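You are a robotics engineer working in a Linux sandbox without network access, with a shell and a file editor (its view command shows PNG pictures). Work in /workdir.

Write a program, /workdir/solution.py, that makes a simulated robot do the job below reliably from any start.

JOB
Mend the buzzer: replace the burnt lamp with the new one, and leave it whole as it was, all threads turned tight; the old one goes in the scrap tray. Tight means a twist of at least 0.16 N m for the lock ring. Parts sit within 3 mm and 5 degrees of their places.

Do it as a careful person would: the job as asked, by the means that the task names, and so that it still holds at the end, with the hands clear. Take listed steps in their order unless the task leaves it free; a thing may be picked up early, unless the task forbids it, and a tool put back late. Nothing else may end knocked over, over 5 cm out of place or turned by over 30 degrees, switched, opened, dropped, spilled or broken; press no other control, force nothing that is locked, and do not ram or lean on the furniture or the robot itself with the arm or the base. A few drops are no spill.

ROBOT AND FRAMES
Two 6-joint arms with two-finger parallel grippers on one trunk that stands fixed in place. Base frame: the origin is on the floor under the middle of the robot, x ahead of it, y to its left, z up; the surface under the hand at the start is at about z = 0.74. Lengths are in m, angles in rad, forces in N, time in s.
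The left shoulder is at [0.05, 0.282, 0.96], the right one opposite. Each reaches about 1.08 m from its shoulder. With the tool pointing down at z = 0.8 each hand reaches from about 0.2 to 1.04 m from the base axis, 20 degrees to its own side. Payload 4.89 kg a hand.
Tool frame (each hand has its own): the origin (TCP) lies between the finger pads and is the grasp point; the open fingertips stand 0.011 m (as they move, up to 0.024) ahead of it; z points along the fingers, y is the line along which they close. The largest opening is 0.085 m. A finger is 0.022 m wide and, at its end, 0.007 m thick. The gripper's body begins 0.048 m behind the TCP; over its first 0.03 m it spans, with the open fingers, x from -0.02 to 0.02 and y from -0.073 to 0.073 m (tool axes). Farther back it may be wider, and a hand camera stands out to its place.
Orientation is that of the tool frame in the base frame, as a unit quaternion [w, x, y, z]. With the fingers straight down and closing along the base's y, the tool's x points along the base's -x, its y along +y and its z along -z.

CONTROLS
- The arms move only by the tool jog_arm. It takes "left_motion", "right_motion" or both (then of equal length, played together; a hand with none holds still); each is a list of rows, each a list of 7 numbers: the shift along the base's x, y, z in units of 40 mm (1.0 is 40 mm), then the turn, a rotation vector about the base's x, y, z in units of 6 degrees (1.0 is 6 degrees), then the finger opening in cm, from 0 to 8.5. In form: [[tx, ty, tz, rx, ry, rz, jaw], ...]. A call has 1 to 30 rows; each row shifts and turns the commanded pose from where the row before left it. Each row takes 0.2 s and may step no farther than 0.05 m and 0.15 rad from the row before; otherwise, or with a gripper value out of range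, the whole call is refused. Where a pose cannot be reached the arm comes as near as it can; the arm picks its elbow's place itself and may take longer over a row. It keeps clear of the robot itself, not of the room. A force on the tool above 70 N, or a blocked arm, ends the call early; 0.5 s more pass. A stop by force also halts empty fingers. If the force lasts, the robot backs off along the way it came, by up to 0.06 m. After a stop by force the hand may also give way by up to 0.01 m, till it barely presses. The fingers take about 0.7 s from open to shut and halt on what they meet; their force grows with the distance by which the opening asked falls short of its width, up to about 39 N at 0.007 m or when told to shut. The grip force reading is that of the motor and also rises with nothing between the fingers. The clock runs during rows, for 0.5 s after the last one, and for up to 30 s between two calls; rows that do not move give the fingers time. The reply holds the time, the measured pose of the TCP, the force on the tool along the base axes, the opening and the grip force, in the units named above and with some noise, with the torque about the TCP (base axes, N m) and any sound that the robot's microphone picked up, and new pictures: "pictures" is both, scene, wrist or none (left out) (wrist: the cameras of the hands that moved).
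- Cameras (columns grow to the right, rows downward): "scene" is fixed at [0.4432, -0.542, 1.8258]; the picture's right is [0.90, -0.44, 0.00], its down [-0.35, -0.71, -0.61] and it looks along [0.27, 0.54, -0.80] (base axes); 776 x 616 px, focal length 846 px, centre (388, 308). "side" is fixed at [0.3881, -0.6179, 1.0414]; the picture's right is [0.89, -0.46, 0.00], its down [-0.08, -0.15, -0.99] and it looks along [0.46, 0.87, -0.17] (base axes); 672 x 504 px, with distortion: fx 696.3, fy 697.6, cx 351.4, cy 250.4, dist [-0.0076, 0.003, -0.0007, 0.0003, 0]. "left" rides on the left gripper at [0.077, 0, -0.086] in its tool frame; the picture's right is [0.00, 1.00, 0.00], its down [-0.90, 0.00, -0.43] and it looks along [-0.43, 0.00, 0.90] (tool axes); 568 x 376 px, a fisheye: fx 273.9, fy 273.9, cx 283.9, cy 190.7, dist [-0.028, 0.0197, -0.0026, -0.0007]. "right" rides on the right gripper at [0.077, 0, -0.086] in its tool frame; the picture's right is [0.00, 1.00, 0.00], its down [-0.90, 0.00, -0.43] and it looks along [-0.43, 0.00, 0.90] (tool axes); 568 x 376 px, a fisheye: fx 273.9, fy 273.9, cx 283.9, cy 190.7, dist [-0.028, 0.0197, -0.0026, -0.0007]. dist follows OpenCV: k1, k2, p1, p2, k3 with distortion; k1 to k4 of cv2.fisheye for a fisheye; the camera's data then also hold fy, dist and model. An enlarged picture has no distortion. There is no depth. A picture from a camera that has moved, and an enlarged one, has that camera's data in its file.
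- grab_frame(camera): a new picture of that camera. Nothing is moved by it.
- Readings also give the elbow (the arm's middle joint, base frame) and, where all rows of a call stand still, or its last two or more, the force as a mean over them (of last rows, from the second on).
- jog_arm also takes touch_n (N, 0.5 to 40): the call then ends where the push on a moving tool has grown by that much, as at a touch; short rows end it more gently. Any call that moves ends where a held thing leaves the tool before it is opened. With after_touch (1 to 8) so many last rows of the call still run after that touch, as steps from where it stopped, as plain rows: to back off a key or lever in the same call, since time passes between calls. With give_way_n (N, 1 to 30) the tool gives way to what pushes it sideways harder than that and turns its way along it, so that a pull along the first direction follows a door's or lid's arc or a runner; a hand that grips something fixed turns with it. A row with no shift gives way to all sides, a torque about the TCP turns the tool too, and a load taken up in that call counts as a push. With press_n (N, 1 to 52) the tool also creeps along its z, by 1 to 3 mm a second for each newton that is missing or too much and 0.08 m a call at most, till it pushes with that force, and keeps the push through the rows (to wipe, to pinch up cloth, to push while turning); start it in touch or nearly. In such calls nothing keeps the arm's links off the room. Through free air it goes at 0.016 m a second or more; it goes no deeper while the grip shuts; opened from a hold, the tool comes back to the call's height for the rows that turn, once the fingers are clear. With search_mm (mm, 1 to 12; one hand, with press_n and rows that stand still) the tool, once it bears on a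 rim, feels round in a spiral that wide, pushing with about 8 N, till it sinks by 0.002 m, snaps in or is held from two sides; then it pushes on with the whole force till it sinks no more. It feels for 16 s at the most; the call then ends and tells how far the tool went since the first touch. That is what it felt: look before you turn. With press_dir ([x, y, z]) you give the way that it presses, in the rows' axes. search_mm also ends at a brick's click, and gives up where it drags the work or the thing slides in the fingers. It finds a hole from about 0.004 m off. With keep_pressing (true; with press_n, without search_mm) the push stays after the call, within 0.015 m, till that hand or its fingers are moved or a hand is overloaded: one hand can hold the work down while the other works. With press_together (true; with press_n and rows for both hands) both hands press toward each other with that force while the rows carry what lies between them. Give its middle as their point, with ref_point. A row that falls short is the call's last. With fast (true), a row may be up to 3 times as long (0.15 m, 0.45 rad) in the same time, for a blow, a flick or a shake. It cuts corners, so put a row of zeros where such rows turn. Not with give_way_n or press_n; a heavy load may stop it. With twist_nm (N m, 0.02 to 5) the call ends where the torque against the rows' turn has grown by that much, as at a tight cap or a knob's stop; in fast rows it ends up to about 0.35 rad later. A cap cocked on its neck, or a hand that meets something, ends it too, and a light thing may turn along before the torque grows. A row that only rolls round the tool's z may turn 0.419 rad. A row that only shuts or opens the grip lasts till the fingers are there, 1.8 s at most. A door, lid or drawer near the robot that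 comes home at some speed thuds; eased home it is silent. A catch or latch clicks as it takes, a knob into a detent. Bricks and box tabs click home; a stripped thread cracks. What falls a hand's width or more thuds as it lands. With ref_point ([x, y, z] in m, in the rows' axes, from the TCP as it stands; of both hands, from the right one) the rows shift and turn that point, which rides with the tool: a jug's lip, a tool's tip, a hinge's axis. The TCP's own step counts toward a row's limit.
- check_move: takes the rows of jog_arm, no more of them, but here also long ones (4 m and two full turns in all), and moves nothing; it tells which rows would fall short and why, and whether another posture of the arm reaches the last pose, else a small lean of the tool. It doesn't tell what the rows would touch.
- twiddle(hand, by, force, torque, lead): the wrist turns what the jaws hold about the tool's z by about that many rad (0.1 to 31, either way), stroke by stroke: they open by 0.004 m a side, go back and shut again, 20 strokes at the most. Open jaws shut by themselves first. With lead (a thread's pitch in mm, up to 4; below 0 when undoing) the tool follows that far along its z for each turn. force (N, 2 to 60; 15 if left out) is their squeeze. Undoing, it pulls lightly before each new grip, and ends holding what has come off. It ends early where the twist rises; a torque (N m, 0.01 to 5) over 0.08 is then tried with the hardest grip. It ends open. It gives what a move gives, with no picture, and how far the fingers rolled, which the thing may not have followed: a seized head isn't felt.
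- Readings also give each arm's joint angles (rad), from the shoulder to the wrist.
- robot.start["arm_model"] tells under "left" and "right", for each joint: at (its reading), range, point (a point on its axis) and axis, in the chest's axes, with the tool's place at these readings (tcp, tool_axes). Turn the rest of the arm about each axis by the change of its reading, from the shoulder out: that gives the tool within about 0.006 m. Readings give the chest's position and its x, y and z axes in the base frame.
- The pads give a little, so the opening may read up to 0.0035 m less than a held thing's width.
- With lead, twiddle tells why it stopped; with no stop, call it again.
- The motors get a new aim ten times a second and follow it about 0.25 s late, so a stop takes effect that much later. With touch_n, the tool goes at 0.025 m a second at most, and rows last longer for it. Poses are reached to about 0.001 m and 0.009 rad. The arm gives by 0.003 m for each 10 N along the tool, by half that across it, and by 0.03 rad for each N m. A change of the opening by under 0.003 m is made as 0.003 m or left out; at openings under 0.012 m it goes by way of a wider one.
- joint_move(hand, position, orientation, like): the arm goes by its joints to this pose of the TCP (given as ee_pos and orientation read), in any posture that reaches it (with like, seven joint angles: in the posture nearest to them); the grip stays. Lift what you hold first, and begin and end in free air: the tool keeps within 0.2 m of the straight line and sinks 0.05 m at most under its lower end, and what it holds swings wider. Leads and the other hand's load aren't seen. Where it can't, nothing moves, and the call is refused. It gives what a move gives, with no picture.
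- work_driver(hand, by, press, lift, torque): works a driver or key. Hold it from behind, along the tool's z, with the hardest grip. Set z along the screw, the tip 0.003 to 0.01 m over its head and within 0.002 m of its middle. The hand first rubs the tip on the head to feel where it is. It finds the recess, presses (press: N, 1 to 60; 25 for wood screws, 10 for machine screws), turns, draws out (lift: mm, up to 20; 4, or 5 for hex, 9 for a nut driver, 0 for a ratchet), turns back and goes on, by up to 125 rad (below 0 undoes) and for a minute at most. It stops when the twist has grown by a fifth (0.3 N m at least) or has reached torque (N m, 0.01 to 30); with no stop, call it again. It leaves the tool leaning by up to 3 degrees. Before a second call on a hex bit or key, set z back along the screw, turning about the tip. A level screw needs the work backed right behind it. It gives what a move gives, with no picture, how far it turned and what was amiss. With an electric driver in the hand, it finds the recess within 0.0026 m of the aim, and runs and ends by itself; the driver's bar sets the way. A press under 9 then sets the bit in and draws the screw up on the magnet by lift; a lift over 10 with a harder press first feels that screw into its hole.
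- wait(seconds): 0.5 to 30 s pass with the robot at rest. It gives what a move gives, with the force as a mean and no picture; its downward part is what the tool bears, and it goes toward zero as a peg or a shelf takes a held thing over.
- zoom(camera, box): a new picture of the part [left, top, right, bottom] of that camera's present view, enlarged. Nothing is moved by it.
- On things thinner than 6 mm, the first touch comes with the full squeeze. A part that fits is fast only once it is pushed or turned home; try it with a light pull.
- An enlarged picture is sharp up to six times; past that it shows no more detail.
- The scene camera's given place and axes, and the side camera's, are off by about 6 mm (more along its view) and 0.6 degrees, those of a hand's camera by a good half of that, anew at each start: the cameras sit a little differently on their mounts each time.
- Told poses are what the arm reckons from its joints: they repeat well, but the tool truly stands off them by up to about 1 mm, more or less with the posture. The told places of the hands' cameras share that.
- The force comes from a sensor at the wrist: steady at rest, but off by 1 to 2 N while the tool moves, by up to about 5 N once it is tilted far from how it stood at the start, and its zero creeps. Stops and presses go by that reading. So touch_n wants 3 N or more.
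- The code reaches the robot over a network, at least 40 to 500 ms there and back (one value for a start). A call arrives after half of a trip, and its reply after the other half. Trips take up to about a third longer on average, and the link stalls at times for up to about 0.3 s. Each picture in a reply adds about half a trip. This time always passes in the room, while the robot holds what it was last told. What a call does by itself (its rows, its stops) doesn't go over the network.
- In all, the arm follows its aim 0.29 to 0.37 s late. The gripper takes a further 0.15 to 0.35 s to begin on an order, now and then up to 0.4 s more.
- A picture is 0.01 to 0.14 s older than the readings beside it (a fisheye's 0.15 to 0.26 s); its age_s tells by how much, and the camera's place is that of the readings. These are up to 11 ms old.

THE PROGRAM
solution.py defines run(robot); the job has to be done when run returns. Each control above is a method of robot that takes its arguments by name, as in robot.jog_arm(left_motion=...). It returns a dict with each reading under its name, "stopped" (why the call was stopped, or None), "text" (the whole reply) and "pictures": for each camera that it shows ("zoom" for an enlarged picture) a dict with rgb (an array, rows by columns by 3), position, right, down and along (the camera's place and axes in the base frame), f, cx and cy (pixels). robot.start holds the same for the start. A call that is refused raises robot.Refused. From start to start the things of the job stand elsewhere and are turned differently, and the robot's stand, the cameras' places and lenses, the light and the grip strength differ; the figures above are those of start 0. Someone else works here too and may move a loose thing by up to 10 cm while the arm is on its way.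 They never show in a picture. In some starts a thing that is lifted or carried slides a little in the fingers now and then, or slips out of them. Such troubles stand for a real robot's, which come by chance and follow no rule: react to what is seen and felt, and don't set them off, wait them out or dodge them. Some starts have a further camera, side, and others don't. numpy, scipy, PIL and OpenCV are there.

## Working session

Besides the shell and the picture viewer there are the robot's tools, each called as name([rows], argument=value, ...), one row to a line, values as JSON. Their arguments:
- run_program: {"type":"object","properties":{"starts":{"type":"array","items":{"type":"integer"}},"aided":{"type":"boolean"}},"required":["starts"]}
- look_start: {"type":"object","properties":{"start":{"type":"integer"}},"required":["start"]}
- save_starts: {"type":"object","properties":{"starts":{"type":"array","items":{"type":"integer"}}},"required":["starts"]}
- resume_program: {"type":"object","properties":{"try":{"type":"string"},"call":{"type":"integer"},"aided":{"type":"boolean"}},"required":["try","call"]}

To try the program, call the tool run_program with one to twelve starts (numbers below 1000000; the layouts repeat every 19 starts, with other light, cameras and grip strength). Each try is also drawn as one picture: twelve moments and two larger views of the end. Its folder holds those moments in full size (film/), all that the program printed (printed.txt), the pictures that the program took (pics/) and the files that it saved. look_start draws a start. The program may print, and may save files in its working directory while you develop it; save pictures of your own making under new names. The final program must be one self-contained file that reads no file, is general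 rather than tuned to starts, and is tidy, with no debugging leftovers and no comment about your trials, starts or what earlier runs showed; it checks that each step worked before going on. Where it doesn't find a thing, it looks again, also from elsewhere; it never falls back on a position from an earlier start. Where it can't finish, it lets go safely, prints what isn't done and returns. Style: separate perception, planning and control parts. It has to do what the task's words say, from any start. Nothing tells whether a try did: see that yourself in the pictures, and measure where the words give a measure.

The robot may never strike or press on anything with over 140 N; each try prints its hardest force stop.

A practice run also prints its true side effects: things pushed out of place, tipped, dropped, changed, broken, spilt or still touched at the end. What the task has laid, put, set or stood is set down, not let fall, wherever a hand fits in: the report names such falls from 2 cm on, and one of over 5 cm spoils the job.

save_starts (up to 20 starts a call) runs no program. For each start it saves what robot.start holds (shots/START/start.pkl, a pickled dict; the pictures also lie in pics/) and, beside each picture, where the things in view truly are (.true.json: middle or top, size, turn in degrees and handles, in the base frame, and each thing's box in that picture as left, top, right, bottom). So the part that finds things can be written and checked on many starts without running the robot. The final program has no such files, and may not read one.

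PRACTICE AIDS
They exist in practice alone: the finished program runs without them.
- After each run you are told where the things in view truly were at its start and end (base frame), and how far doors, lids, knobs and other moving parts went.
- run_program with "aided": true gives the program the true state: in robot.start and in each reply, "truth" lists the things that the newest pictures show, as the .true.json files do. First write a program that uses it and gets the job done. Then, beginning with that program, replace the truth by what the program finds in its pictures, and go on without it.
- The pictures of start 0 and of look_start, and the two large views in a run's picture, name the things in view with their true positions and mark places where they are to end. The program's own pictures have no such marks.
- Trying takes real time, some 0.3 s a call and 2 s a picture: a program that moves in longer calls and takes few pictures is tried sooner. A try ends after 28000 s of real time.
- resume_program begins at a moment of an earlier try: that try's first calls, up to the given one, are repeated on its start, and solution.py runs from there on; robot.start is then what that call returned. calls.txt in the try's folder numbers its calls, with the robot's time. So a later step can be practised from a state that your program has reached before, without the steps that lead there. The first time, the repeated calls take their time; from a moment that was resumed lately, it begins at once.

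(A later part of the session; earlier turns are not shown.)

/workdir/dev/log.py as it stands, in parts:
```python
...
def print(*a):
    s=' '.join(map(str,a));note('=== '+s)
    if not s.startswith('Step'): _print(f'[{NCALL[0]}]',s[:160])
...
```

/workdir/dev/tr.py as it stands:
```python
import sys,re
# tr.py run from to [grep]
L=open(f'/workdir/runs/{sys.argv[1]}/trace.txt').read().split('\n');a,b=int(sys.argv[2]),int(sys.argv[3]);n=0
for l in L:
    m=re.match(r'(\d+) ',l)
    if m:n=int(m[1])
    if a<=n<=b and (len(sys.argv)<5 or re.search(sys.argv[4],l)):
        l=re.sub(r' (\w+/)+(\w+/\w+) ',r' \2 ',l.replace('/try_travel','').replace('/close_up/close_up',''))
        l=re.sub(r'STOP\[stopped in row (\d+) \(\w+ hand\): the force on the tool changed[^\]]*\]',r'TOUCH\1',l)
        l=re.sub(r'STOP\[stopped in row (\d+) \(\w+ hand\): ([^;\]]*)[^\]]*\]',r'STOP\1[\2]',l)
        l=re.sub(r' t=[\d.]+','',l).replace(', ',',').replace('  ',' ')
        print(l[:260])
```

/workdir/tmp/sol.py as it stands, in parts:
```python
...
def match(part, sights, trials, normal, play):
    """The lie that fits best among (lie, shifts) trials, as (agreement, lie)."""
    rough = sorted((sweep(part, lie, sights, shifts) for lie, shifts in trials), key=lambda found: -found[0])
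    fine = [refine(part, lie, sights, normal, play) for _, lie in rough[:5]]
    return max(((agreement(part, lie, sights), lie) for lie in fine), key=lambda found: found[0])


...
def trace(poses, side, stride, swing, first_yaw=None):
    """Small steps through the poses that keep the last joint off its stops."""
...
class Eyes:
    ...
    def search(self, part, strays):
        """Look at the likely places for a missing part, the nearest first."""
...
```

```bash
cd /workdir; python3 dev/tr.py 027_start15 215 330 | cut -c1-260
```

```text
215 press_lamp_home/press_down R p=[0.7358,0.0006,0.8462] yaw=-0 lean=1 F=[-3.8,-2.2,26.8] Tz=0.01 w=0.0 g=26.9 ['heard: snap'] >> new lamp[0.735,0.0,0.804]y-92.0t2
216 press_lamp_home/withdraw R p=[0.735,0.0005,0.8718] yaw=-0 lean=0 F=[0.2,0.4,0.2] Tz=0.03 w=0.0 g=29.6 >> new lamp[0.735,0.0,0.804]y-92.0t0
=== Step: put the dome on
217 take/set_jaw R p=[0.7349,0.0005,0.8716] yaw=-0 lean=0 F=[0.3,0.2,0.2] Tz=0.03 w=0.0653 g=0.0
219 take/move R p=[0.5903,0.1199,0.8237] yaw=0 lean=0 F=[-0.1,0.3,0.9] Tz=0.04 w=0.0653 g=0.1
220 take/check_loose pic#35
  match_near red dome pics[35] q=0.58 at [0.5899 0.1202 0.7604] tilt=0 head=0 vs believed [-0.1 0. -0.1] 0.0deg err=[-0.1 0.2 -0.6] truetilt=0 (0.2s)
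221 take/move R p=[0.5901,0.1204,0.8232] yaw=-0 lean=0 F=[0.1,0.4,1.2] Tz=0.04 w=0.0653 g=0.1
222 take/feel R p=[0.5902,0.1202,0.7728] yaw=0 lean=0 F=[0.2,0.6,1.2] Tz=0.05 w=0.0653 g=0.1
223 grip/set_jaw R p=[0.5901,0.1202,0.7729] yaw=0 lean=0 F=[0.3,0.8,1.2] Tz=0.05 w=0.0432 g=37.0
224 pick_up/withdraw R p=[0.59,0.1202,0.7876] yaw=0 lean=0 F=[0.4,0.3,-0.3] Tz=0.03 w=0.0432 g=37.1 >> red dome[0.59,0.12,0.776]y-90.0t0
226 travel/move R p=[0.7357,0.0003,0.8711] yaw=0 lean=0 F=[0.0,0.9,0.7] Tz=0.04 w=0.0432 g=36.3 >> red dome[0.736,0.0,0.86]y-96.0t0
227 set_on_neck/check_base pic#36
  fit_base [2] [0.735 0.0007 0.7777] yaw=-0.1 misfit=0.31 err=[-0.  0.7]
228 set_on_neck/check_held pic#37
  match_held red dome pics[37] q=0.55 at [0.7361 0.0005 0.8585] tilt=1 head=29 vs believed [ 0.6 0.3 -0.1] 0.8deg err=[ 0.1 0.5 -1.5] truetilt=0 (0.4s)
229 set_on_neck/move R p=[0.7354,0.0012,0.8701] yaw=-0 lean=0 F=[-0.1,0.4,0.9] Tz=0.04 w=0.0432 g=35.4 >> red dome[0.735,0.001,0.858]y-96.0t0
230 lower/feel R p=[0.7347,0.0003,0.8227] yaw=0 lean=0 F=[0.7,0.7,1.9] Tz=0.04 w=0.0432 g=35.1 TOUCH16 >> red dome[0.735,0.0,0.811]y-96.0t0
231 lower/feel R p=[0.7347,0.0003,0.8227] yaw=0 lean=0 F=[0.3,0.6,1.4] Tz=0.04 w=0.0432 g=36.0
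232 release/set_jaw R p=[0.7347,0.0003,0.8227] yaw=0 lean=0 F=[0.2,0.3,1.1] Tz=0.04 w=0.0648 g=0.1
233 back_out/withdraw R p=[0.7346,0.0004,0.8976] yaw=0 lean=0 F=[0.2,0.3,0.5] Tz=0.03 w=0.0648 g=0.0
234 set_on_neck/check_fitted pic#38
  match_near red dome pics[38] q=0.39 at [0.7315 0.0012 0.8105] tilt=0 head=0 vs believed [-3.5 0.6 -0.1] 0.0deg err=[-3.5 1.2 -0.5] truetilt=0 (0.2s)
=== Setback: the red dome is not on its seat
235 survey/set_jaw R p=[0.7347,0.0004,0.8975] yaw=0 lean=0 F=[0.2,0.6,0.2] Tz=0.03 w=0.0848 g=0.1
237 travel/move R p=[0.5398,-0.2806,1.0496] yaw=0 lean=0 F=[0.7,0.8,0.4] Tz=0.03 w=0.0848 g=0.1
238 survey/set_jaw L p=[0.5498,0.3597,1.02] yaw=-0 lean=0 F=[0.3,-0.9,-0.8] Tz=-0.01 w=0.0851 g=0.0
240 travel/move L p=[0.5392,0.2798,1.0494] yaw=-0 lean=0 F=[0.3,-0.2,-0.4] Tz=-0.01 w=0.0851 g=0.2
241 survey/picture pic#39
242 survey/picture pic#40
244 travel/move L p=[0.7604,0.2796,1.0497] yaw=0 lean=0 F=[-0.3,-0.5,-0.5] Tz=0.0 w=0.0851 g=0.1
246 travel/move R p=[0.7602,-0.28,1.0501] yaw=-0 lean=0 F=[0.0,0.7,0.7] Tz=0.03 w=0.0848 g=0.0
247 survey/picture pic#41
248 survey/picture pic#42
250 travel/move R p=[0.5491,-0.36,1.0194] yaw=0 lean=0 F=[0.9,0.6,0.5] Tz=0.05 w=0.0848 g=0.1
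252 look_round/move L p=[0.7433,0.0005,0.9011] yaw=0 lean=0 F=[0.2,-0.7,-0.4] Tz=0.02 w=0.0851 g=0.1
253 find_base/look_round pic#43
  fit_base [4] [0.7354 0.0003 0.7777] yaw=-0.1 misfit=0.34 err=[0.4 0.3]
  strays []
255 look_round/move L p=[0.7443,0.0007,0.9343] yaw=-0 lean=0 F=[-0.1,-0.6,-1.1] Tz=0.0 w=0.0851 g=0.1
256 search/look_round pic#44
258 look_round/move L p=[0.7357,0.0093,0.9344] yaw=90 lean=0 F=[0.1,-0.9,-0.4] Tz=0.02 w=0.0851 g=0.0
259 search/look_round pic#45
  match_near red dome pics[44,45] q=0.76 at [0.7346 0.0001 0.8102] tilt=0 head=0 vs believed [-0.8 -0.2 -0.5] 0.0deg err=[-0.4 0.1 -0.8] truetilt=0 (0.4s)
=== Step: put the lock ring on
261 travel/move L p=[0.5495,0.3604,1.0193] yaw=0 lean=0 F=[0.5,-0.9,-0.1] Tz=0.0 w=0.0851 g=0.1
262 take/set_jaw R p=[0.5492,-0.3597,1.0194] yaw=0 lean=0 F=[0.6,1.0,0.5] Tz=0.04 w=0.08 g=0.1
264 take/move R p=[0.5817,0.0004,0.8125] yaw=-0 lean=0 F=[0.5,0.3,1.2] Tz=0.05 w=0.08 g=0.1
265 take/check_loose pic#46
  match_near lock ring pics[46] q=0.54 at [0.5812 0.0001 0.7475] tilt=0 head=0 vs believed [ 0.2 -0.1 -0.1] 0.0deg err=[ 0.2 0.1 -0.5] truetilt=0 (0.2s)
266 take/move R p=[0.5812,0.0,0.8126] yaw=0 lean=0 F=[0.6,0.5,1.1] Tz=0.05 w=0.08 g=0.1
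267 take/feel R p=[0.581,0.0003,0.762] yaw=-0 lean=0 F=[0.3,0.3,0.8] Tz=0.04 w=0.08 g=0.1
268 grip/set_jaw R p=[0.5811,-0.0,0.7621] yaw=-0 lean=0 F=[0.2,0.7,0.8] Tz=0.04 w=0.0595 g=35.9 >> lock ring[0.581,0.0,0.749]y-92.0t0
269 pick_up/withdraw R p=[0.5813,0.0,0.7767] yaw=-0 lean=0 F=[0.2,0.4,-0.6] Tz=0.03 w=0.0595 g=36.6 >> lock ring[0.581,0.0,0.763]y-92.0t0
271 travel/move R p=[0.6093,0.0,0.8635] yaw=-0 lean=0 F=[-0.1,0.6,0.3] Tz=0.04 w=0.0 g=26.8 STOP5[the held thing left the tool] >> lock ring[0.581,-0.007,0.748]y-89.0t0
272 travel/move R p=[0.6094,0.0001,0.8634] yaw=-0 lean=0 F=[0.0,0.5,0.4] Tz=0.04 w=0.0 g=26.5
=== Setback: the lock ring slipped out of the fingers
273 survey/set_jaw R p=[0.6094,0.0001,0.8634] yaw=-0 lean=0 F=[0.0,0.7,0.3] Tz=0.03 w=0.0851 g=0.0
275 travel/move R p=[0.6101,-0.1605,1.0495] yaw=0 lean=0 F=[0.1,0.6,0.1] Tz=0.04 w=0.0851 g=0.0
277 travel/move L p=[0.6101,0.1601,1.05] yaw=0 lean=0 F=[0.0,-0.1,-0.1] Tz=0.01 w=0.0851 g=0.0
278 survey/picture pic#47
279 survey/picture pic#48
281 travel/move L p=[0.8295,0.1605,1.0495] yaw=0 lean=0 F=[-0.4,-0.8,-0.9] Tz=-0.01 w=0.0851 g=0.1
283 travel/move R p=[0.8297,-0.1595,1.0495] yaw=0 lean=0 F=[-0.3,0.5,0.6] Tz=0.05 w=0.0851 g=0.0
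284 survey/picture pic#49
285 survey/picture pic#50
287 travel/move R p=[0.5504,-0.3592,1.0198] yaw=0 lean=0 F=[0.5,0.4,0.4] Tz=0.03 w=0.0851 g=0.1
289 look_round/move L p=[0.7464,0.0006,0.9016] yaw=0 lean=0 F=[0.1,-0.3,-0.4] Tz=0.01 w=0.0851 g=0.1
290 find_base/look_round pic#51
  fit_base [4] [0.7352 0.0002 0.7777] yaw=-0.1 misfit=0.47 err=[0.2 0.2]
  strays [(0.584,-0.008,843)]
292 travel/move L p=[0.5497,0.3613,1.0206] yaw=0 lean=0 F=[0.1,-1.8,-0.9] Tz=0.01 w=0.0851 g=0.0
294 look_round/move R p=[0.5947,-0.0088,0.874] yaw=0 lean=0 F=[0.3,-0.1,0.7] Tz=0.03 w=0.0851 g=0.0
295 search/look_round pic#52
297 look_round/move R p=[0.5845,0.0013,0.8743] yaw=90 lean=0 F=[0.4,0.5,0.4] Tz=0.03 w=0.0851 g=0.1
298 search/look_round pic#53
  match_resting lock ring pics[52,53] q=0.44 at [ 0.5812 -0.0067 0.7469] tilt=0 head=0 err=[ 0.2 0.3 -1.1] truetilt=0 (0.9s)
=== Step: put the lock ring on
299 take/set_jaw R p=[0.5844,0.0013,0.8743] yaw=90 lean=0 F=[0.2,0.5,0.5] Tz=0.03 w=0.0803 g=0.1
301 take/move R p=[0.5816,-0.0062,0.8109] yaw=0 lean=0 F=[0.3,0.7,0.8] Tz=0.04 w=0.0803 g=0.0
302 take/check_loose pic#54
  match_near lock ring pics[54] q=0.54 at [ 0.5818 -0.007  0.747 ] tilt=0 head=0 vs believed [ 0.7 -0.3 0.1] 0.0deg err=[ 0.8 -0. -1. ] truetilt=0 (0.2s)
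303 take/move R p=[0.5818,-0.0073,0.8112] yaw=0 lean=0 F=[0.2,0.5,1.0] Tz=0.03 w=0.0803 g=0.1
304 take/feel R p=[0.5817,-0.0073,0.7621] yaw=-0 lean=0 F=[0.0,0.6,0.9] Tz=0.04 w=0.0803 g=0.1
305 grip/set_jaw R p=[0.5817,-0.0073,0.7623] yaw=-0 lean=0 F=[-0.1,0.6,1.0] Tz=0.03 w=0.0595 g=36.3 >> lock ring[0.581,-0.008,0.749]y-89.0t0
306 pick_up/withdraw R p=[0.5817,-0.0073,0.777] yaw=-0 lean=0 F=[0.1,0.7,-0.1] Tz=0.02 w=0.0595 g=36.7 >> lock ring[0.581,-0.008,0.763]y-89.0t0
308 travel/move R p=[0.7352,0.0003,0.8705] yaw=0 lean=0 F=[-0.2,0.7,0.0] Tz=0.03 w=0.0595 g=36.8 >> lock ring[0.735,0.0,0.857]y-88.0t1
309 set_on_neck/check_base pic#55
  fit_base [2] [0.7352 0.0006 0.7777] yaw=-0.0 misfit=0.27 err=[0.2 0.6]
310 set_on_neck/check_held pic#56
  match_held lock ring pics[56] q=0.67 at [0.7349 0.0006 0.8558] tilt=1 head=62 vs believed [-0.4 0.4 0.6] 0.2deg err=[-0.1 0.6 -1.2] truetilt=1 (0.4s)
311 set_on_neck/move R p=[0.7352,0.0003,0.8705] yaw=-0 lean=0 F=[-0.1,0.7,0.1] Tz=0.02 w=0.0595 g=36.6
312 lower/feel R p=[0.735,0.001,0.8096] yaw=0 lean=0 F=[0.2,0.3,1.2] Tz=0.03 w=0.0595 g=36.8 TOUCH19 >> red dome[0.735,0.001,0.811]y-95.0t0 new lamp[0.735,0.001,0.804]y-92.0t0 lock ring[0.735,0.001,0.796]y-89.0t0 buzzer base[0.735,0.001,0.768]y-90.0t0
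313 lower/feel R p=[0.735,0.001,0.8096] yaw=0 lean=1 F=[0.2,0.6,1.0] Tz=0.04 w=0.0595 g=35.9
314 release/set_jaw R p=[0.735,0.001,0.8097] yaw=0 lean=1 F=[-0.2,0.3,0.6] Tz=0.04 w=0.0803 g=0.0
315 back_out/withdraw R p=[0.7345,0.0007,0.8844] yaw=0 lean=1 F=[0.3,0.4,0.3] Tz=0.02 w=0.0808 g=0.1
=== Step: turn the lock ring tight
316 stand_over_neck/set_jaw R p=[0.7346,0.0008,0.8844] yaw=0 lean=1 F=[0.1,0.8,0.1] Tz=0.02 w=0.0749 g=0.1
318 travel/move R p=[0.7344,0.0007,0.868] yaw=0 lean=0 F=[-0.2,0.6,0.6] Tz=0.03 w=0.0744 g=0.0
319 stand_over_neck/check_base pic#57
  fit_base [2] [0.735 0.0012 0.7777] yaw=-0.1 misfit=0.27 err=[0. 0.2]
320 stand_over_neck/move R p=[0.7351,0.0012,0.8681] yaw=-0 lean=0 F=[-0.1,0.7,0.8] Tz=0.04 w=0.0749 g=0.0
321 brace/set_jaw L p=[0.5497,0.3611,1.0206] yaw=0 lean=0 F=[-0.1,-1.4,-0.6] Tz=0.0 w=0.0 g=26.8
323 travel/move L p=[0.6922,0.1236,0.8672] yaw=-90 lean=45 F=[1.2,-2.4,0.7] Tz=-0.11 w=0.0 g=27.5
324 brace/feel L p=[0.6919,0.074,0.8098] yaw=-90 lean=45 F=[1.3,-2.4,0.7] Tz=-0.12 w=0.0 g=26.5
325 brace/feel L p=[0.6918,0.0744,0.8018] yaw=-90 lean=45 F=[1.3,-2.6,1.9] Tz=-0.09 w=0.0 g=27.0 TOUCH9
326 brace/press_down L p=[0.6918,0.0746,0.8018] yaw=-90 lean=46 F=[-3.3,-2.6,19.4] Tz=-0.09 w=0.0 g=26.8
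327 reach_for_ring/feel R p=[0.7347,0.0012,0.806] yaw=-0 lean=0 F=[0.2,0.9,0.9] Tz=0.04 w=0.0744 g=0.1
328 grip_ring/move R p=[0.7354,0.0011,0.8059] yaw=135 lean=0 F=[0.2,0.2,0.5] Tz=0.03 w=0.0749 g=0.0
329 grip/set_jaw R p=[0.7348,0.0009,0.8063] yaw=135 lean=0 F=[1.6,0.5,1.9] Tz=0.03 w=0.0576 g=17.0
330 screw_ring_down/screw R p=[0.7349,0.001,0.8055] yaw=0 lean=0 F=[2.9,1.4,0.4] Tz=0.09 w=0.0576 g=17.1 >> lock ring[0.735,0.001,0.795]y135.0t0
```

View /workdir/runs/027_start15/film.png

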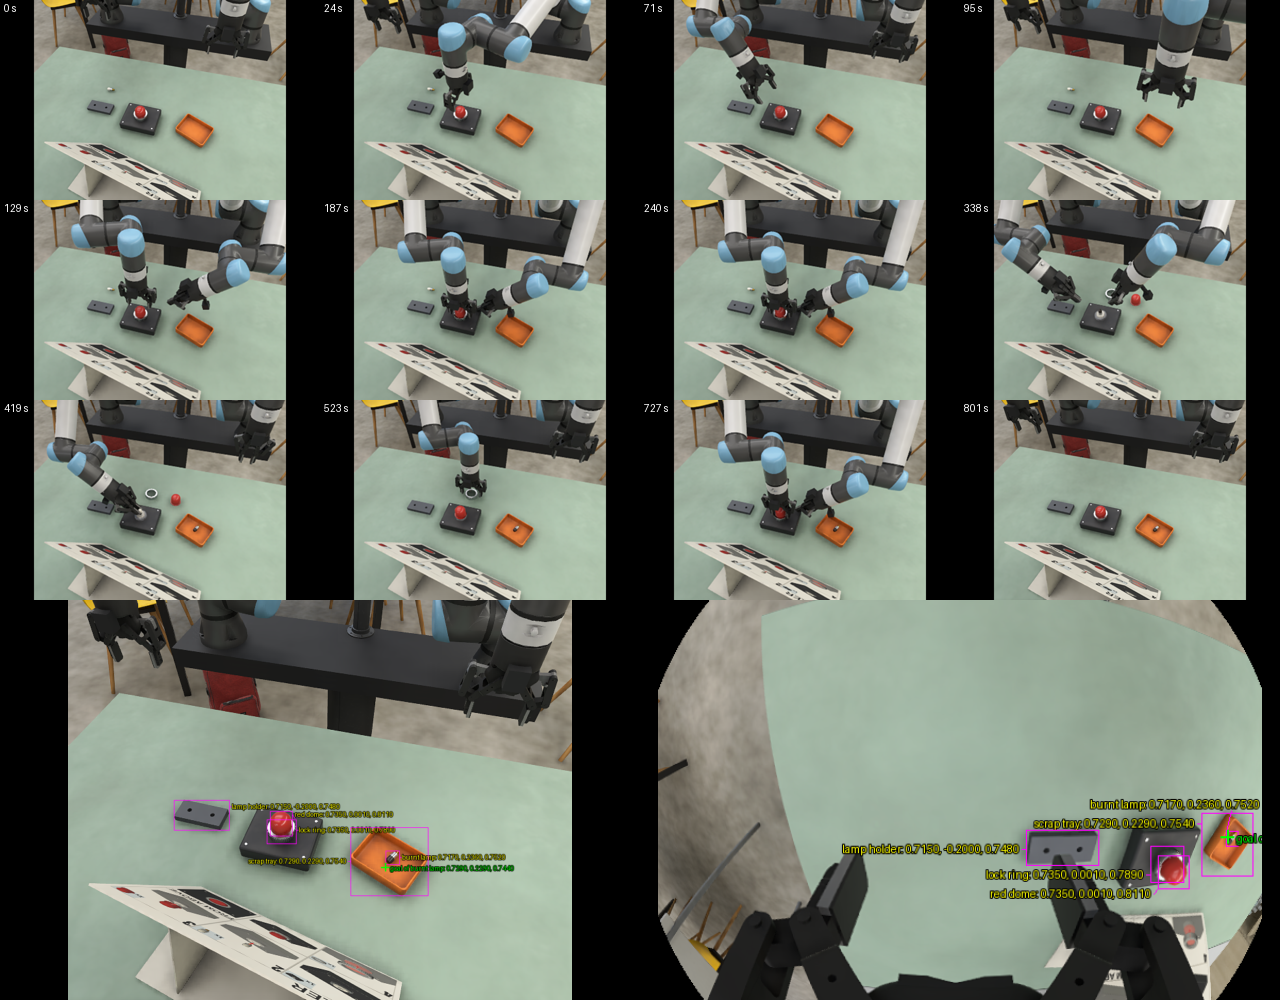

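```bash
cd /workdir && cat dev/show.py dev/rematch.py dev/data.py dev/ed.py dev/tr.py; python3 dev/show.py 027_start15:38,44
```

```text
import sys;sys.path.insert(0,'/workdir/dev')
from data import *
# show.py run:pic,pic run:pic ...   (magenta = matched, cyan = believed)
ims=[];labs=[];cols=int(os.environ.get('COLS',3))
for a in sys.argv[1:]:
    r,ps=a.split(':');D=load('/workdir/runs/'+r)
    for i in map(int,ps.split(',')):
        v=rview(D,i);items=[];lab=f'{r} #{i}'
        for m in D['match']:
            if i in m['pics'] and not os.environ.get('RAW'):
                items.append((PART[m['part']],S.Lie(*m['lie']),(255,0,255)));lab+=f" q={m['q']:.2f}"
                if m['kind']!='match_resting':items.insert(0,(PART[m['part']],S.Lie(*m['arg']),(0,255,255)))
        ims.append(draw(v,items));labs.append(lab)
sheet(ims,cols,1500//cols,labels=labs,out='/workdir/tmp/a.png')
import sys;sys.path.insert(0,'/workdir/dev')
from data import *
np.set_printoptions(precision=1)
# rematch.py glob kind [part]
for d in sorted(glob.glob('/workdir/runs/'+sys.argv[1])):
    if not os.path.exists(d+'/log.pkl'):continue
    D=load(d)
    for m in D['match']:
        if m['kind']!=sys.argv[2] or (len(sys.argv)>3 and sys.argv[3] not in m['part']):continue
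        vs=[rview(D,i) for i in m['pics']];e=D['log'][m['pics'][0]];p=PART[m['part']];b=S.Lie(*m['arg'])
        if m['kind']=='match_held':q,lie=S.match_held(p,vs,b,tool(e['readings'],e['cam']))
        else:q,lie=S.match_near(p,vs,b,0.01)
        T=m['truth']
        print(d[-14:],m['pics'],m['part'],f"old {m['q']:.2f} new {q:.2f} vsbel",(lie.middle-b.middle)*1000,f'{np.degrees(S.angle_between(lie.axis,b.axis)):.1f}',*(('err',(lie.middle-T['centre'])*1000,f"tilt {np.degrees(lie.tilt):.0f}/{T['tilt']}") if T else ()))
import sys,pickle,glob,os,types
import numpy as np,cv2
from PIL import Image
def module():
    fs=sorted(glob.glob('/workdir/src/*.py'))
    m=types.ModuleType('sol');sys.modules['sol']=m
    src=''.join(open(f).read() for f in fs);open('/workdir/tmp/sol.py','w').write(src)
    exec(compile(src,'/workdir/tmp/sol.py','exec'),m.__dict__);return m
S=module()
np.set_printoptions(precision=4,suppress=True,linewidth=170)
def tool(rd,n):
    w,x,y,z=rd[n+'_orientation'];return S.Pose(np.array(rd[n+'_ee_pos']),S.Rotation.from_quat([x,y,z,w]).as_matrix())
def screens(rd):
    B=[]
    for n in('left','right'): B+=S.finger_boxes(tool(rd,n),rd[n+'_gripper_width'])+S.body_boxes(tool(rd,n))
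    return B
def load(d):
    D=pickle.load(open(d+'/log.pkl','rb'))
    for e in D['log']:
        e['pic']['rgb']=cv2.imdecode(e['pic']['rgb'],1);e['T']={t['name']:t for t in e['truth'] or []}
    return D
def view(e,corr=None):
    return S.View(e['pic'],corr or S.ORIGIN,screens(e['readings']))
def sheet(ims,cols,w,out='tmp/a.png',labels=None):
    ims=[im if im.ndim==3 else np.dstack([im]*3) for im in ims]
    ims=[cv2.resize(np.ascontiguousarray(im).astype(np.uint8),(w,int(im.shape[0]*w/im.shape[1])),interpolation=cv2.INTER_AREA if im.shape[1]>w else cv2.INTER_LINEAR) for im in ims]
    h=max(im.shape[0] for im in ims);M=np.zeros((h*((len(ims)+cols-1)//cols),w*cols,3),np.uint8)
    for j,im in enumerate(ims):
        if labels: cv2.putText(im,str(labels[j]),(3,13),0,0.45,(255,255,0),1)
        M[(j//cols)*h:(j//cols)*h+im.shape[0],(j%cols)*w:(j%cols+1)*w]=im
    Image.fromarray(M).save(out)
def calib(D,cam):
    es=[e for e in D['log'] if e['tag']=='calib' and e['cam']==cam]
    b=[e['T']['buzzer base']['centre'] for e in es if 'buzzer base' in e['T']][0]
    g=S.Pose(np.array([b[0],b[1],0.778]),np.eye(3))
    vs=[view(e) for e in es]
    for v in vs:v.screens.append(S.DOME.box(S.Lie(g.p+[0,0,0.033],S.UP)))
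    return S.fit_base([(v,S.find_screws(v,g,0.03)) for v in vs],g,S.ORIGIN,True)
def overlay(v,part,lie,pad=None,col=(255,0,255),sp=None):
    im=v.rgb.copy();P,_=S.contour(part,lie,v.pose.p,sp or part.radius/12);P=P[v.shows(P)];px=v.pixels(P)
    k=1
    if pad and len(px):
        c=v.pixels(lie.middle);h=int(pad*v.focal[0]/S.length(lie.middle-v.pose.p));k=600/(2*h)
        M=np.array([[k,0,300-k*c[0]],[0,k,300-k*c[1]]]);im=cv2.warpAffine(im,M,(600,600),flags=cv2.INTER_CUBIC);px=(px-S.PIXEL_MIDDLE)*k+M[:,2]
    for u in px: cv2.circle(im,tuple(int(round(x*16)) for x in u),20,col,-1,cv2.LINE_AA,4)
    return im
PART={p.name:p for p in S.PARTS}
def rview(D,i):
    e=D['log'][i];B=[getattr(S,k)(S.Pose(*p),h) for k,p,h in e['screens']]
    return S.View(e['pic'],S.Pose(*e['corr']),B,e.get('gains',1.0))
def draw(v,items,centre=None,pad=None,size=600):
    im=v.rgb.copy();M=np.array([[1.,0,0],[0,1,0]]);k=1
    if pad:
        c=v.pixels(centre);h=pad*v.focal[0]/S.length(centre-v.pose.p);k=size/(2*h)
        M=np.array([[k,0,size/2-k*c[0]],[0,k,size/2-k*c[1]]]);im=cv2.warpAffine(im,M,(size,size),flags=cv2.INTER_CUBIC)
    for part,lie,col in items:
        P,_=S.contour(part,lie,v.pose.p,part.radius/12);px=v.pixels(P[v.shows(P)])
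        for u in (px-S.PIXEL_MIDDLE)*k+M[:,2]: cv2.circle(im,tuple(int(round(x*16)) for x in u),20,col,-1,cv2.LINE_AA,4)
    return im
def sub(path, old, new, count=1):
    path='/workdir/src/'+path if '/' not in path else path
    s=open(path).read()
    assert s.count(old)>=1, (path, old)
    assert count!=1 or s.count(old)==1, (path, old, s.count(old))
    open(path,'w').write(s.replace(old,new))
def between(path, start, end, new):
    path='/workdir/src/'+path if '/' not in path else path
    s=open(path).read()
    assert s.count(start)==1,(start,s.count(start))
    a=s.index(start);b=s.index(end,a+len(start)) if end else len(s)
    open(path,'w').write(s[:a]+new+s[b:])
import sys,re
# tr.py run from to [grep]
L=open(f'/workdir/runs/{sys.argv[1]}/trace.txt').read().split('\n');a,b=int(sys.argv[2]),int(sys.argv[3]);n=0
for l in L:
    m=re.match(r'(\d+) ',l)
    if m:n=int(m[1])
    if a<=n<=b and (len(sys.argv)<5 or re.search(sys.argv[4],l)):
        l=re.sub(r' (\w+/)+(\w+/\w+) ',r' \2 ',l.replace('/try_travel','').replace('/close_up/close_up',''))
        l=re.sub(r'STOP\[stopped in row (\d+) \(\w+ hand\): the force on the tool changed[^\]]*\]',r'TOUCH\1',l)
        l=re.sub(r'STOP\[stopped in row (\d+) \(\w+ hand\): ([^;\]]*)[^\]]*\]',r'STOP\1[\2]',l)
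        l=re.sub(r' t=[\d.]+','',l).replace(', ',',').replace('  ',' ')
        print(l[:260])
```

View /workdir/tmp/a.png

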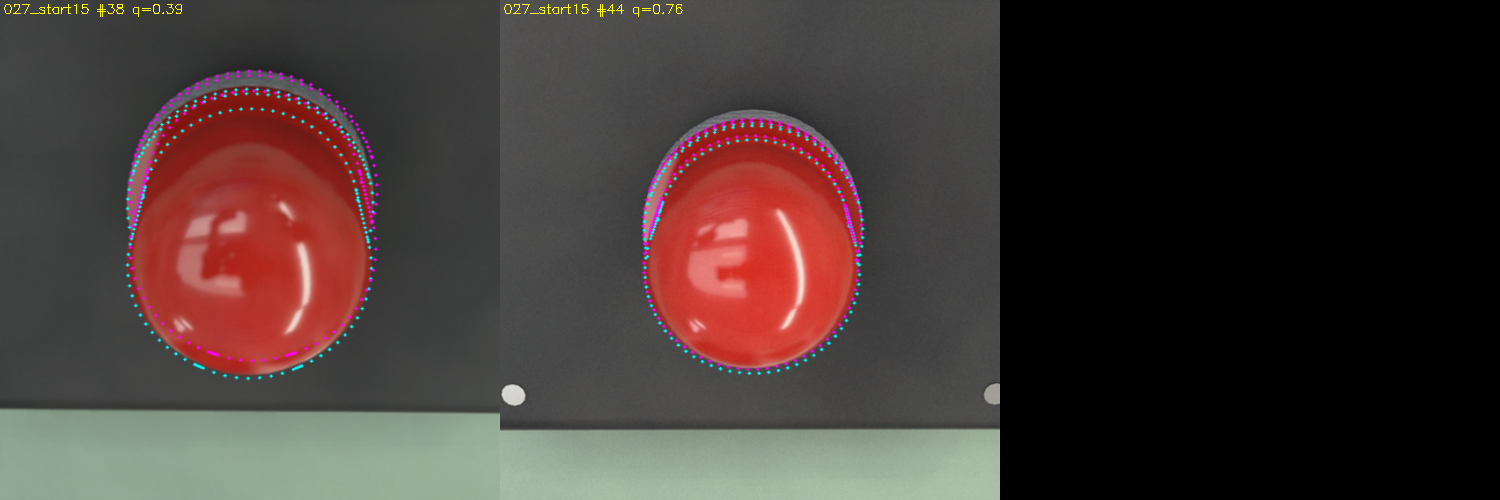

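```bash
cd /workdir; for d in runs/027_*; do echo $d; grep match_held $d/trace.txt | sed -E 's/ +match_held //; s/pics\[[0-9,]*\]//; s/ at \[[^]]*\]//; s/head=[-0-9]* //' | cut -c1-150; done; grep -h "heard" runs/027_*/trace.txt | grep -o "heard[^']*" | sort | uniq -c; grep -h "held thing" runs/027_*/trace.txt | awk '{print $3}' | sort | uniq -c; ls -l --time-style=full-iso runs/027_*/trace.txt | awk '{print $7,$9}' | sort
```

```text
runs/027_start15
new lamp  q=0.68 tilt=0 vs believed [ 0.5 -1.   0.2] 0.5deg err=[ 0.6 -1.   0.4] truetilt=2 (0.5s)
red dome  q=0.55 tilt=1 vs believed [ 0.6  0.3 -0.1] 0.8deg err=[ 0.1  0.5 -1.5] truetilt=0 (0.4s)
lock ring  q=0.67 tilt=1 vs believed [-0.4  0.4  0.6] 0.2deg err=[-0.1  0.6 -1.2] truetilt=1 (0.4s)
runs/027_start16
new lamp  q=0.71 tilt=2 vs believed [-0.5 -1.5 -0.1] 2.3deg err=[-0.9 -1.9  0.2] truetilt=1 (0.4s)
red dome  q=0.65 tilt=2 vs believed [ 0.4  0.3 -0.4] 1.1deg err=[ 1.2  0.4 -1.4] truetilt=0 (0.3s)
lock ring  q=0.68 tilt=0 vs believed [-0.1  0.1  0.4] 0.5deg err=[0.6 0.6 0.1] truetilt=0 (0.4s)
runs/027_start17
new lamp  q=0.75 tilt=2 vs believed [-0.5 -0.6 -0. ] 2.1deg err=[-0.1 -1.4  0.5] truetilt=0 (0.5s)
red dome  q=0.55 tilt=1 vs believed [ 0.3  0.2 -0.6] 1.3deg err=[ 0.4  0.1 -0.7] truetilt=0 (0.3s)
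lock ring  q=0.68 tilt=0 vs believed [-0.1  0.4  0.4] 0.3deg err=[-0.1  0.1 -0.6] truetilt=1 (0.4s)
runs/027_start2
new lamp  q=0.66 tilt=2 vs believed [-0.   0.9  0.2] 2.5deg err=[ 0.7  1.4 -0.2] truetilt=0 (0.5s)
red dome  q=0.56 tilt=2 vs believed [ 1.   0.2 -1.3] 2.4deg err=[ 1.   0.4 -1.2] truetilt=0 (0.4s)
lock ring  q=0.67 tilt=0 vs believed [-0.4  0.3  0.1] 0.3deg err=[ 0.8 -0.3  0.2] truetilt=0 (0.4s)
runs/027_start20
new lamp  q=0.73 tilt=2 vs believed [-0.3 -0.3  0.5] 2.3deg err=[-0.5 -1.8  1. ] truetilt=0 (0.5s)
red dome  q=0.70 tilt=0 vs believed [0.5 0.1 0.1] 0.4deg err=[ 0.2 -0.3 -0.5] truetilt=0 (0.4s)
lock ring  q=0.68 tilt=0 vs believed [-0.5  0.3  0.1] 0.3deg err=[ 0.2  0.6 -0.6] truetilt=0 (0.4s)
runs/027_start22
new lamp  q=0.76 tilt=2 vs believed [ 0.5 -1.1  0.6] 2.3deg err=[ 0.3 -1.6 -0. ] truetilt=0 (0.5s)
red dome  q=0.69 tilt=1 vs believed [ 0.3  0.3 -0.3] 0.7deg err=[ 1.   0.7 -0.7] truetilt=0 (0.3s)
lock ring  q=0.70 tilt=0 vs believed [0.1 0.4 0.3] 0.3deg err=[ 0.4  0.6 -0.2] truetilt=0 (0.4s)
runs/027_start24
new lamp  q=0.73 tilt=3 vs believed [ 0.5 -1.4  0.1] 2.8deg err=[-0.4 -1.3  0.3] truetilt=0 (0.5s)
red dome  q=0.60 tilt=2 vs believed [-0.3 -0.5  0.7] 2.3deg err=[-0.5  0.3  1.2] truetilt=0 (0.4s)
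lock ring  q=0.71 tilt=0 vs believed [-0.1 -0.4  0. ] 0.2deg err=[ 0.3 -0.7  0.4] truetilt=0 (0.4s)
runs/027_start26
new lamp  q=0.73 tilt=3 vs believed [-0.3 -1.3 -0.4] 2.4deg err=[-1.1 -1.6 -0.1] truetilt=1 (0.4s)
red dome  q=0.65 tilt=0 vs believed [ 0.4  0.3 -0.7] 0.5deg err=[ 0.3 -0.  -1.2] truetilt=0 (0.4s)
lock ring  q=0.71 tilt=0 vs believed [-0.1  0.2  0. ] 0.4deg err=[-0.6  0.1 -1.4] truetilt=0 (0.4s)
runs/027_start27
new lamp  q=0.75 tilt=2 vs believed [-0.4 -1.3  0.2] 2.1deg err=[-0.5 -1.7  0.6] truetilt=0 (0.5s)
red dome  q=0.63 tilt=4 vs believed [-1.   0.4  0.5] 3.4deg err=[-1.2  0.1  0.7] truetilt=1 (0.4s)
lock ring  q=0.68 tilt=0 vs believed [0.  0.5 0.3] 0.3deg err=[ 0.4  0.8 -0.7] truetilt=0 (0.4s)
runs/027_start29
new lamp  q=0.75 tilt=3 vs believed [ 0.1 -0.1  0.4] 2.6deg err=[ 0.3 -1.9  0.2] truetilt=1 (0.4s)
red dome  q=0.64 tilt=1 vs believed [ 0.3  0.1 -0.7] 0.6deg err=[ 0.7  0.  -0.3] truetilt=0 (0.4s)
lock ring  q=0.69 tilt=0 vs believed [-0.1  0.1  0.6] 0.4deg err=[ 1.3 -0.7 -0.7] truetilt=0 (0.3s)
runs/027_start30
new lamp  q=0.72 tilt=1 vs believed [-0.6  0.4  0. ] 0.9deg err=[-0.3 -0.7  1.1] truetilt=3 (0.5s)
red dome  q=0.71 tilt=1 vs believed [-0.1 -0.  -0.3] 0.6deg err=[ 1.2  1.2 -0.1] truetilt=0 (0.4s)
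lock ring  q=0.72 tilt=0 vs believed [-0.4  0.2  0.9] 0.3deg err=[1.3 0.8 0.1] truetilt=1 (0.4s)
runs/027_start6
new lamp  q=0.75 tilt=2 vs believed [ 0.  -0.8  0.1] 2.4deg err=[-0.4 -1.7 -0.5] truetilt=0 (0.5s)
red dome  q=0.68 tilt=1 vs believed [ 1.  -0.2 -0.9] 0.6deg err=[ 0.5 -0.4 -1.6] truetilt=0 (0.5s)
lock ring  q=0.68 tilt=0 vs believed [-0.1 -0.1 -0.1] 0.2deg err=[ 0.1  0.  -1.7] truetilt=0 (0.4s)
     12 heard: pop
     12 heard: snap
      1 put_on_ring/set_on_neck/travel/try_travel/move
22:15:58.478110869 runs/027_start6/trace.txt
22:16:41.305840476 runs/027_start2/trace.txt
22:16:45.117616349 runs/027_start27/trace.txt
22:17:00.261017256 runs/027_start26/trace.txt
22:17:07.488392385 runs/027_start20/trace.txt
22:17:13.850493476 runs/027_start30/trace.txt
22:17:18.748743364 runs/027_start15/trace.txt
22:17:38.252424502 runs/027_start22/trace.txt
22:17:52.381976479 runs/027_start16/trace.txt
22:18:14.960466744 runs/027_start24/trace.txt
22:18:15.235483427 runs/027_start29/trace.txt
22:18:31.541862475 runs/027_start17/trace.txt
```

```bash
cd /workdir && cat > dev/slides.py <<'E'
import re,sys,glob,numpy as np
# distance TCP->part while held, per carry
for d in sorted(sum([glob.glob('/workdir/runs/'+g) for g in sys.argv[1:]],[])):
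    try:L=open(d+'/trace.txt').read().split('\n')
    except: continue
    T={};cur=None;out=[]
    for l in L:
        for n,c,y,t in re.findall(r'(red dome|new lamp|lock ring|burnt lamp)\[([^\]]*)\]y([-\d.]+)t(\d+)',l):T[n]=(np.array(eval(c)),int(t))
        m=re.match(r'(\d+) t=\S+ (\S+) ([LR]) p=\[([^\]]*)\] yaw=(\S+) lean=(\S+) .* w=(\S+) g=(\S+)',l)
        if not m:continue
        p=np.array(eval(m[4]))
        if cur and m[3]!=cur[0]:continue
        if float(m[8])>15 and float(m[7])>0.01 and T and not re.search('screw|grip_ring|take_off_ring/feel',m[2]):
            n=min(T,key=lambda n:np.linalg.norm(T[n][0]-p)+abs({'red dome':.043,'lock ring':.06}.get(n,.015)-float(m[7]))*9)
            if not cur:cur=[m[3],n,m[1],[]]
            cur[3].append(round(1000*np.linalg.norm(T[n][0]-p),1))
        elif cur: out.append(cur);cur=None
    for c in out:
        if np.ptp(c[3])>2.2:print(d[-12:],c[:3],[float(x) for x in c[3]])
E
python3 dev/slides.py '020_*' '023_*' '027_*'
```

```text
/023_start10 ['R', 'red dome', '203'] [86.7, 17.1, 17.3, 17.5, 17.5]
/023_start11 ['R', 'burnt lamp', '203'] [505.3, 27.0, 25.6, 25.4, 26.0, 25.5]
/023_start14 ['R', 'new lamp', '202'] [24.0, 24.4, 26.3, 26.5, 26.0, 26.3, 26.2, 26.2]
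s/023_start2 ['R', 'lock ring', '153'] [180.7, 13.8, 13.7, 14.1, 14.1]
s/023_start6 ['R', 'lock ring', '159'] [171.6, 12.4, 12.4, 12.2, 12.2]
s/023_start7 ['R', 'burnt lamp', '196'] [368.2, 25.3, 25.9, 26.3, 25.3, 25.4]
/027_start15 ['R', 'lock ring', '150'] [171.2, 12.7, 12.8, 12.8, 12.8]
/027_start16 ['R', 'lock ring', '150'] [173.2, 13.0, 13.8, 13.5, 13.5]
/027_start17 ['R', 'lock ring', '149'] [172.1, 13.7, 13.7, 13.2, 13.2]
/027_start29 ['R', 'red dome', '196'] [85.0, 17.9, 17.8, 17.9, 17.9]
```

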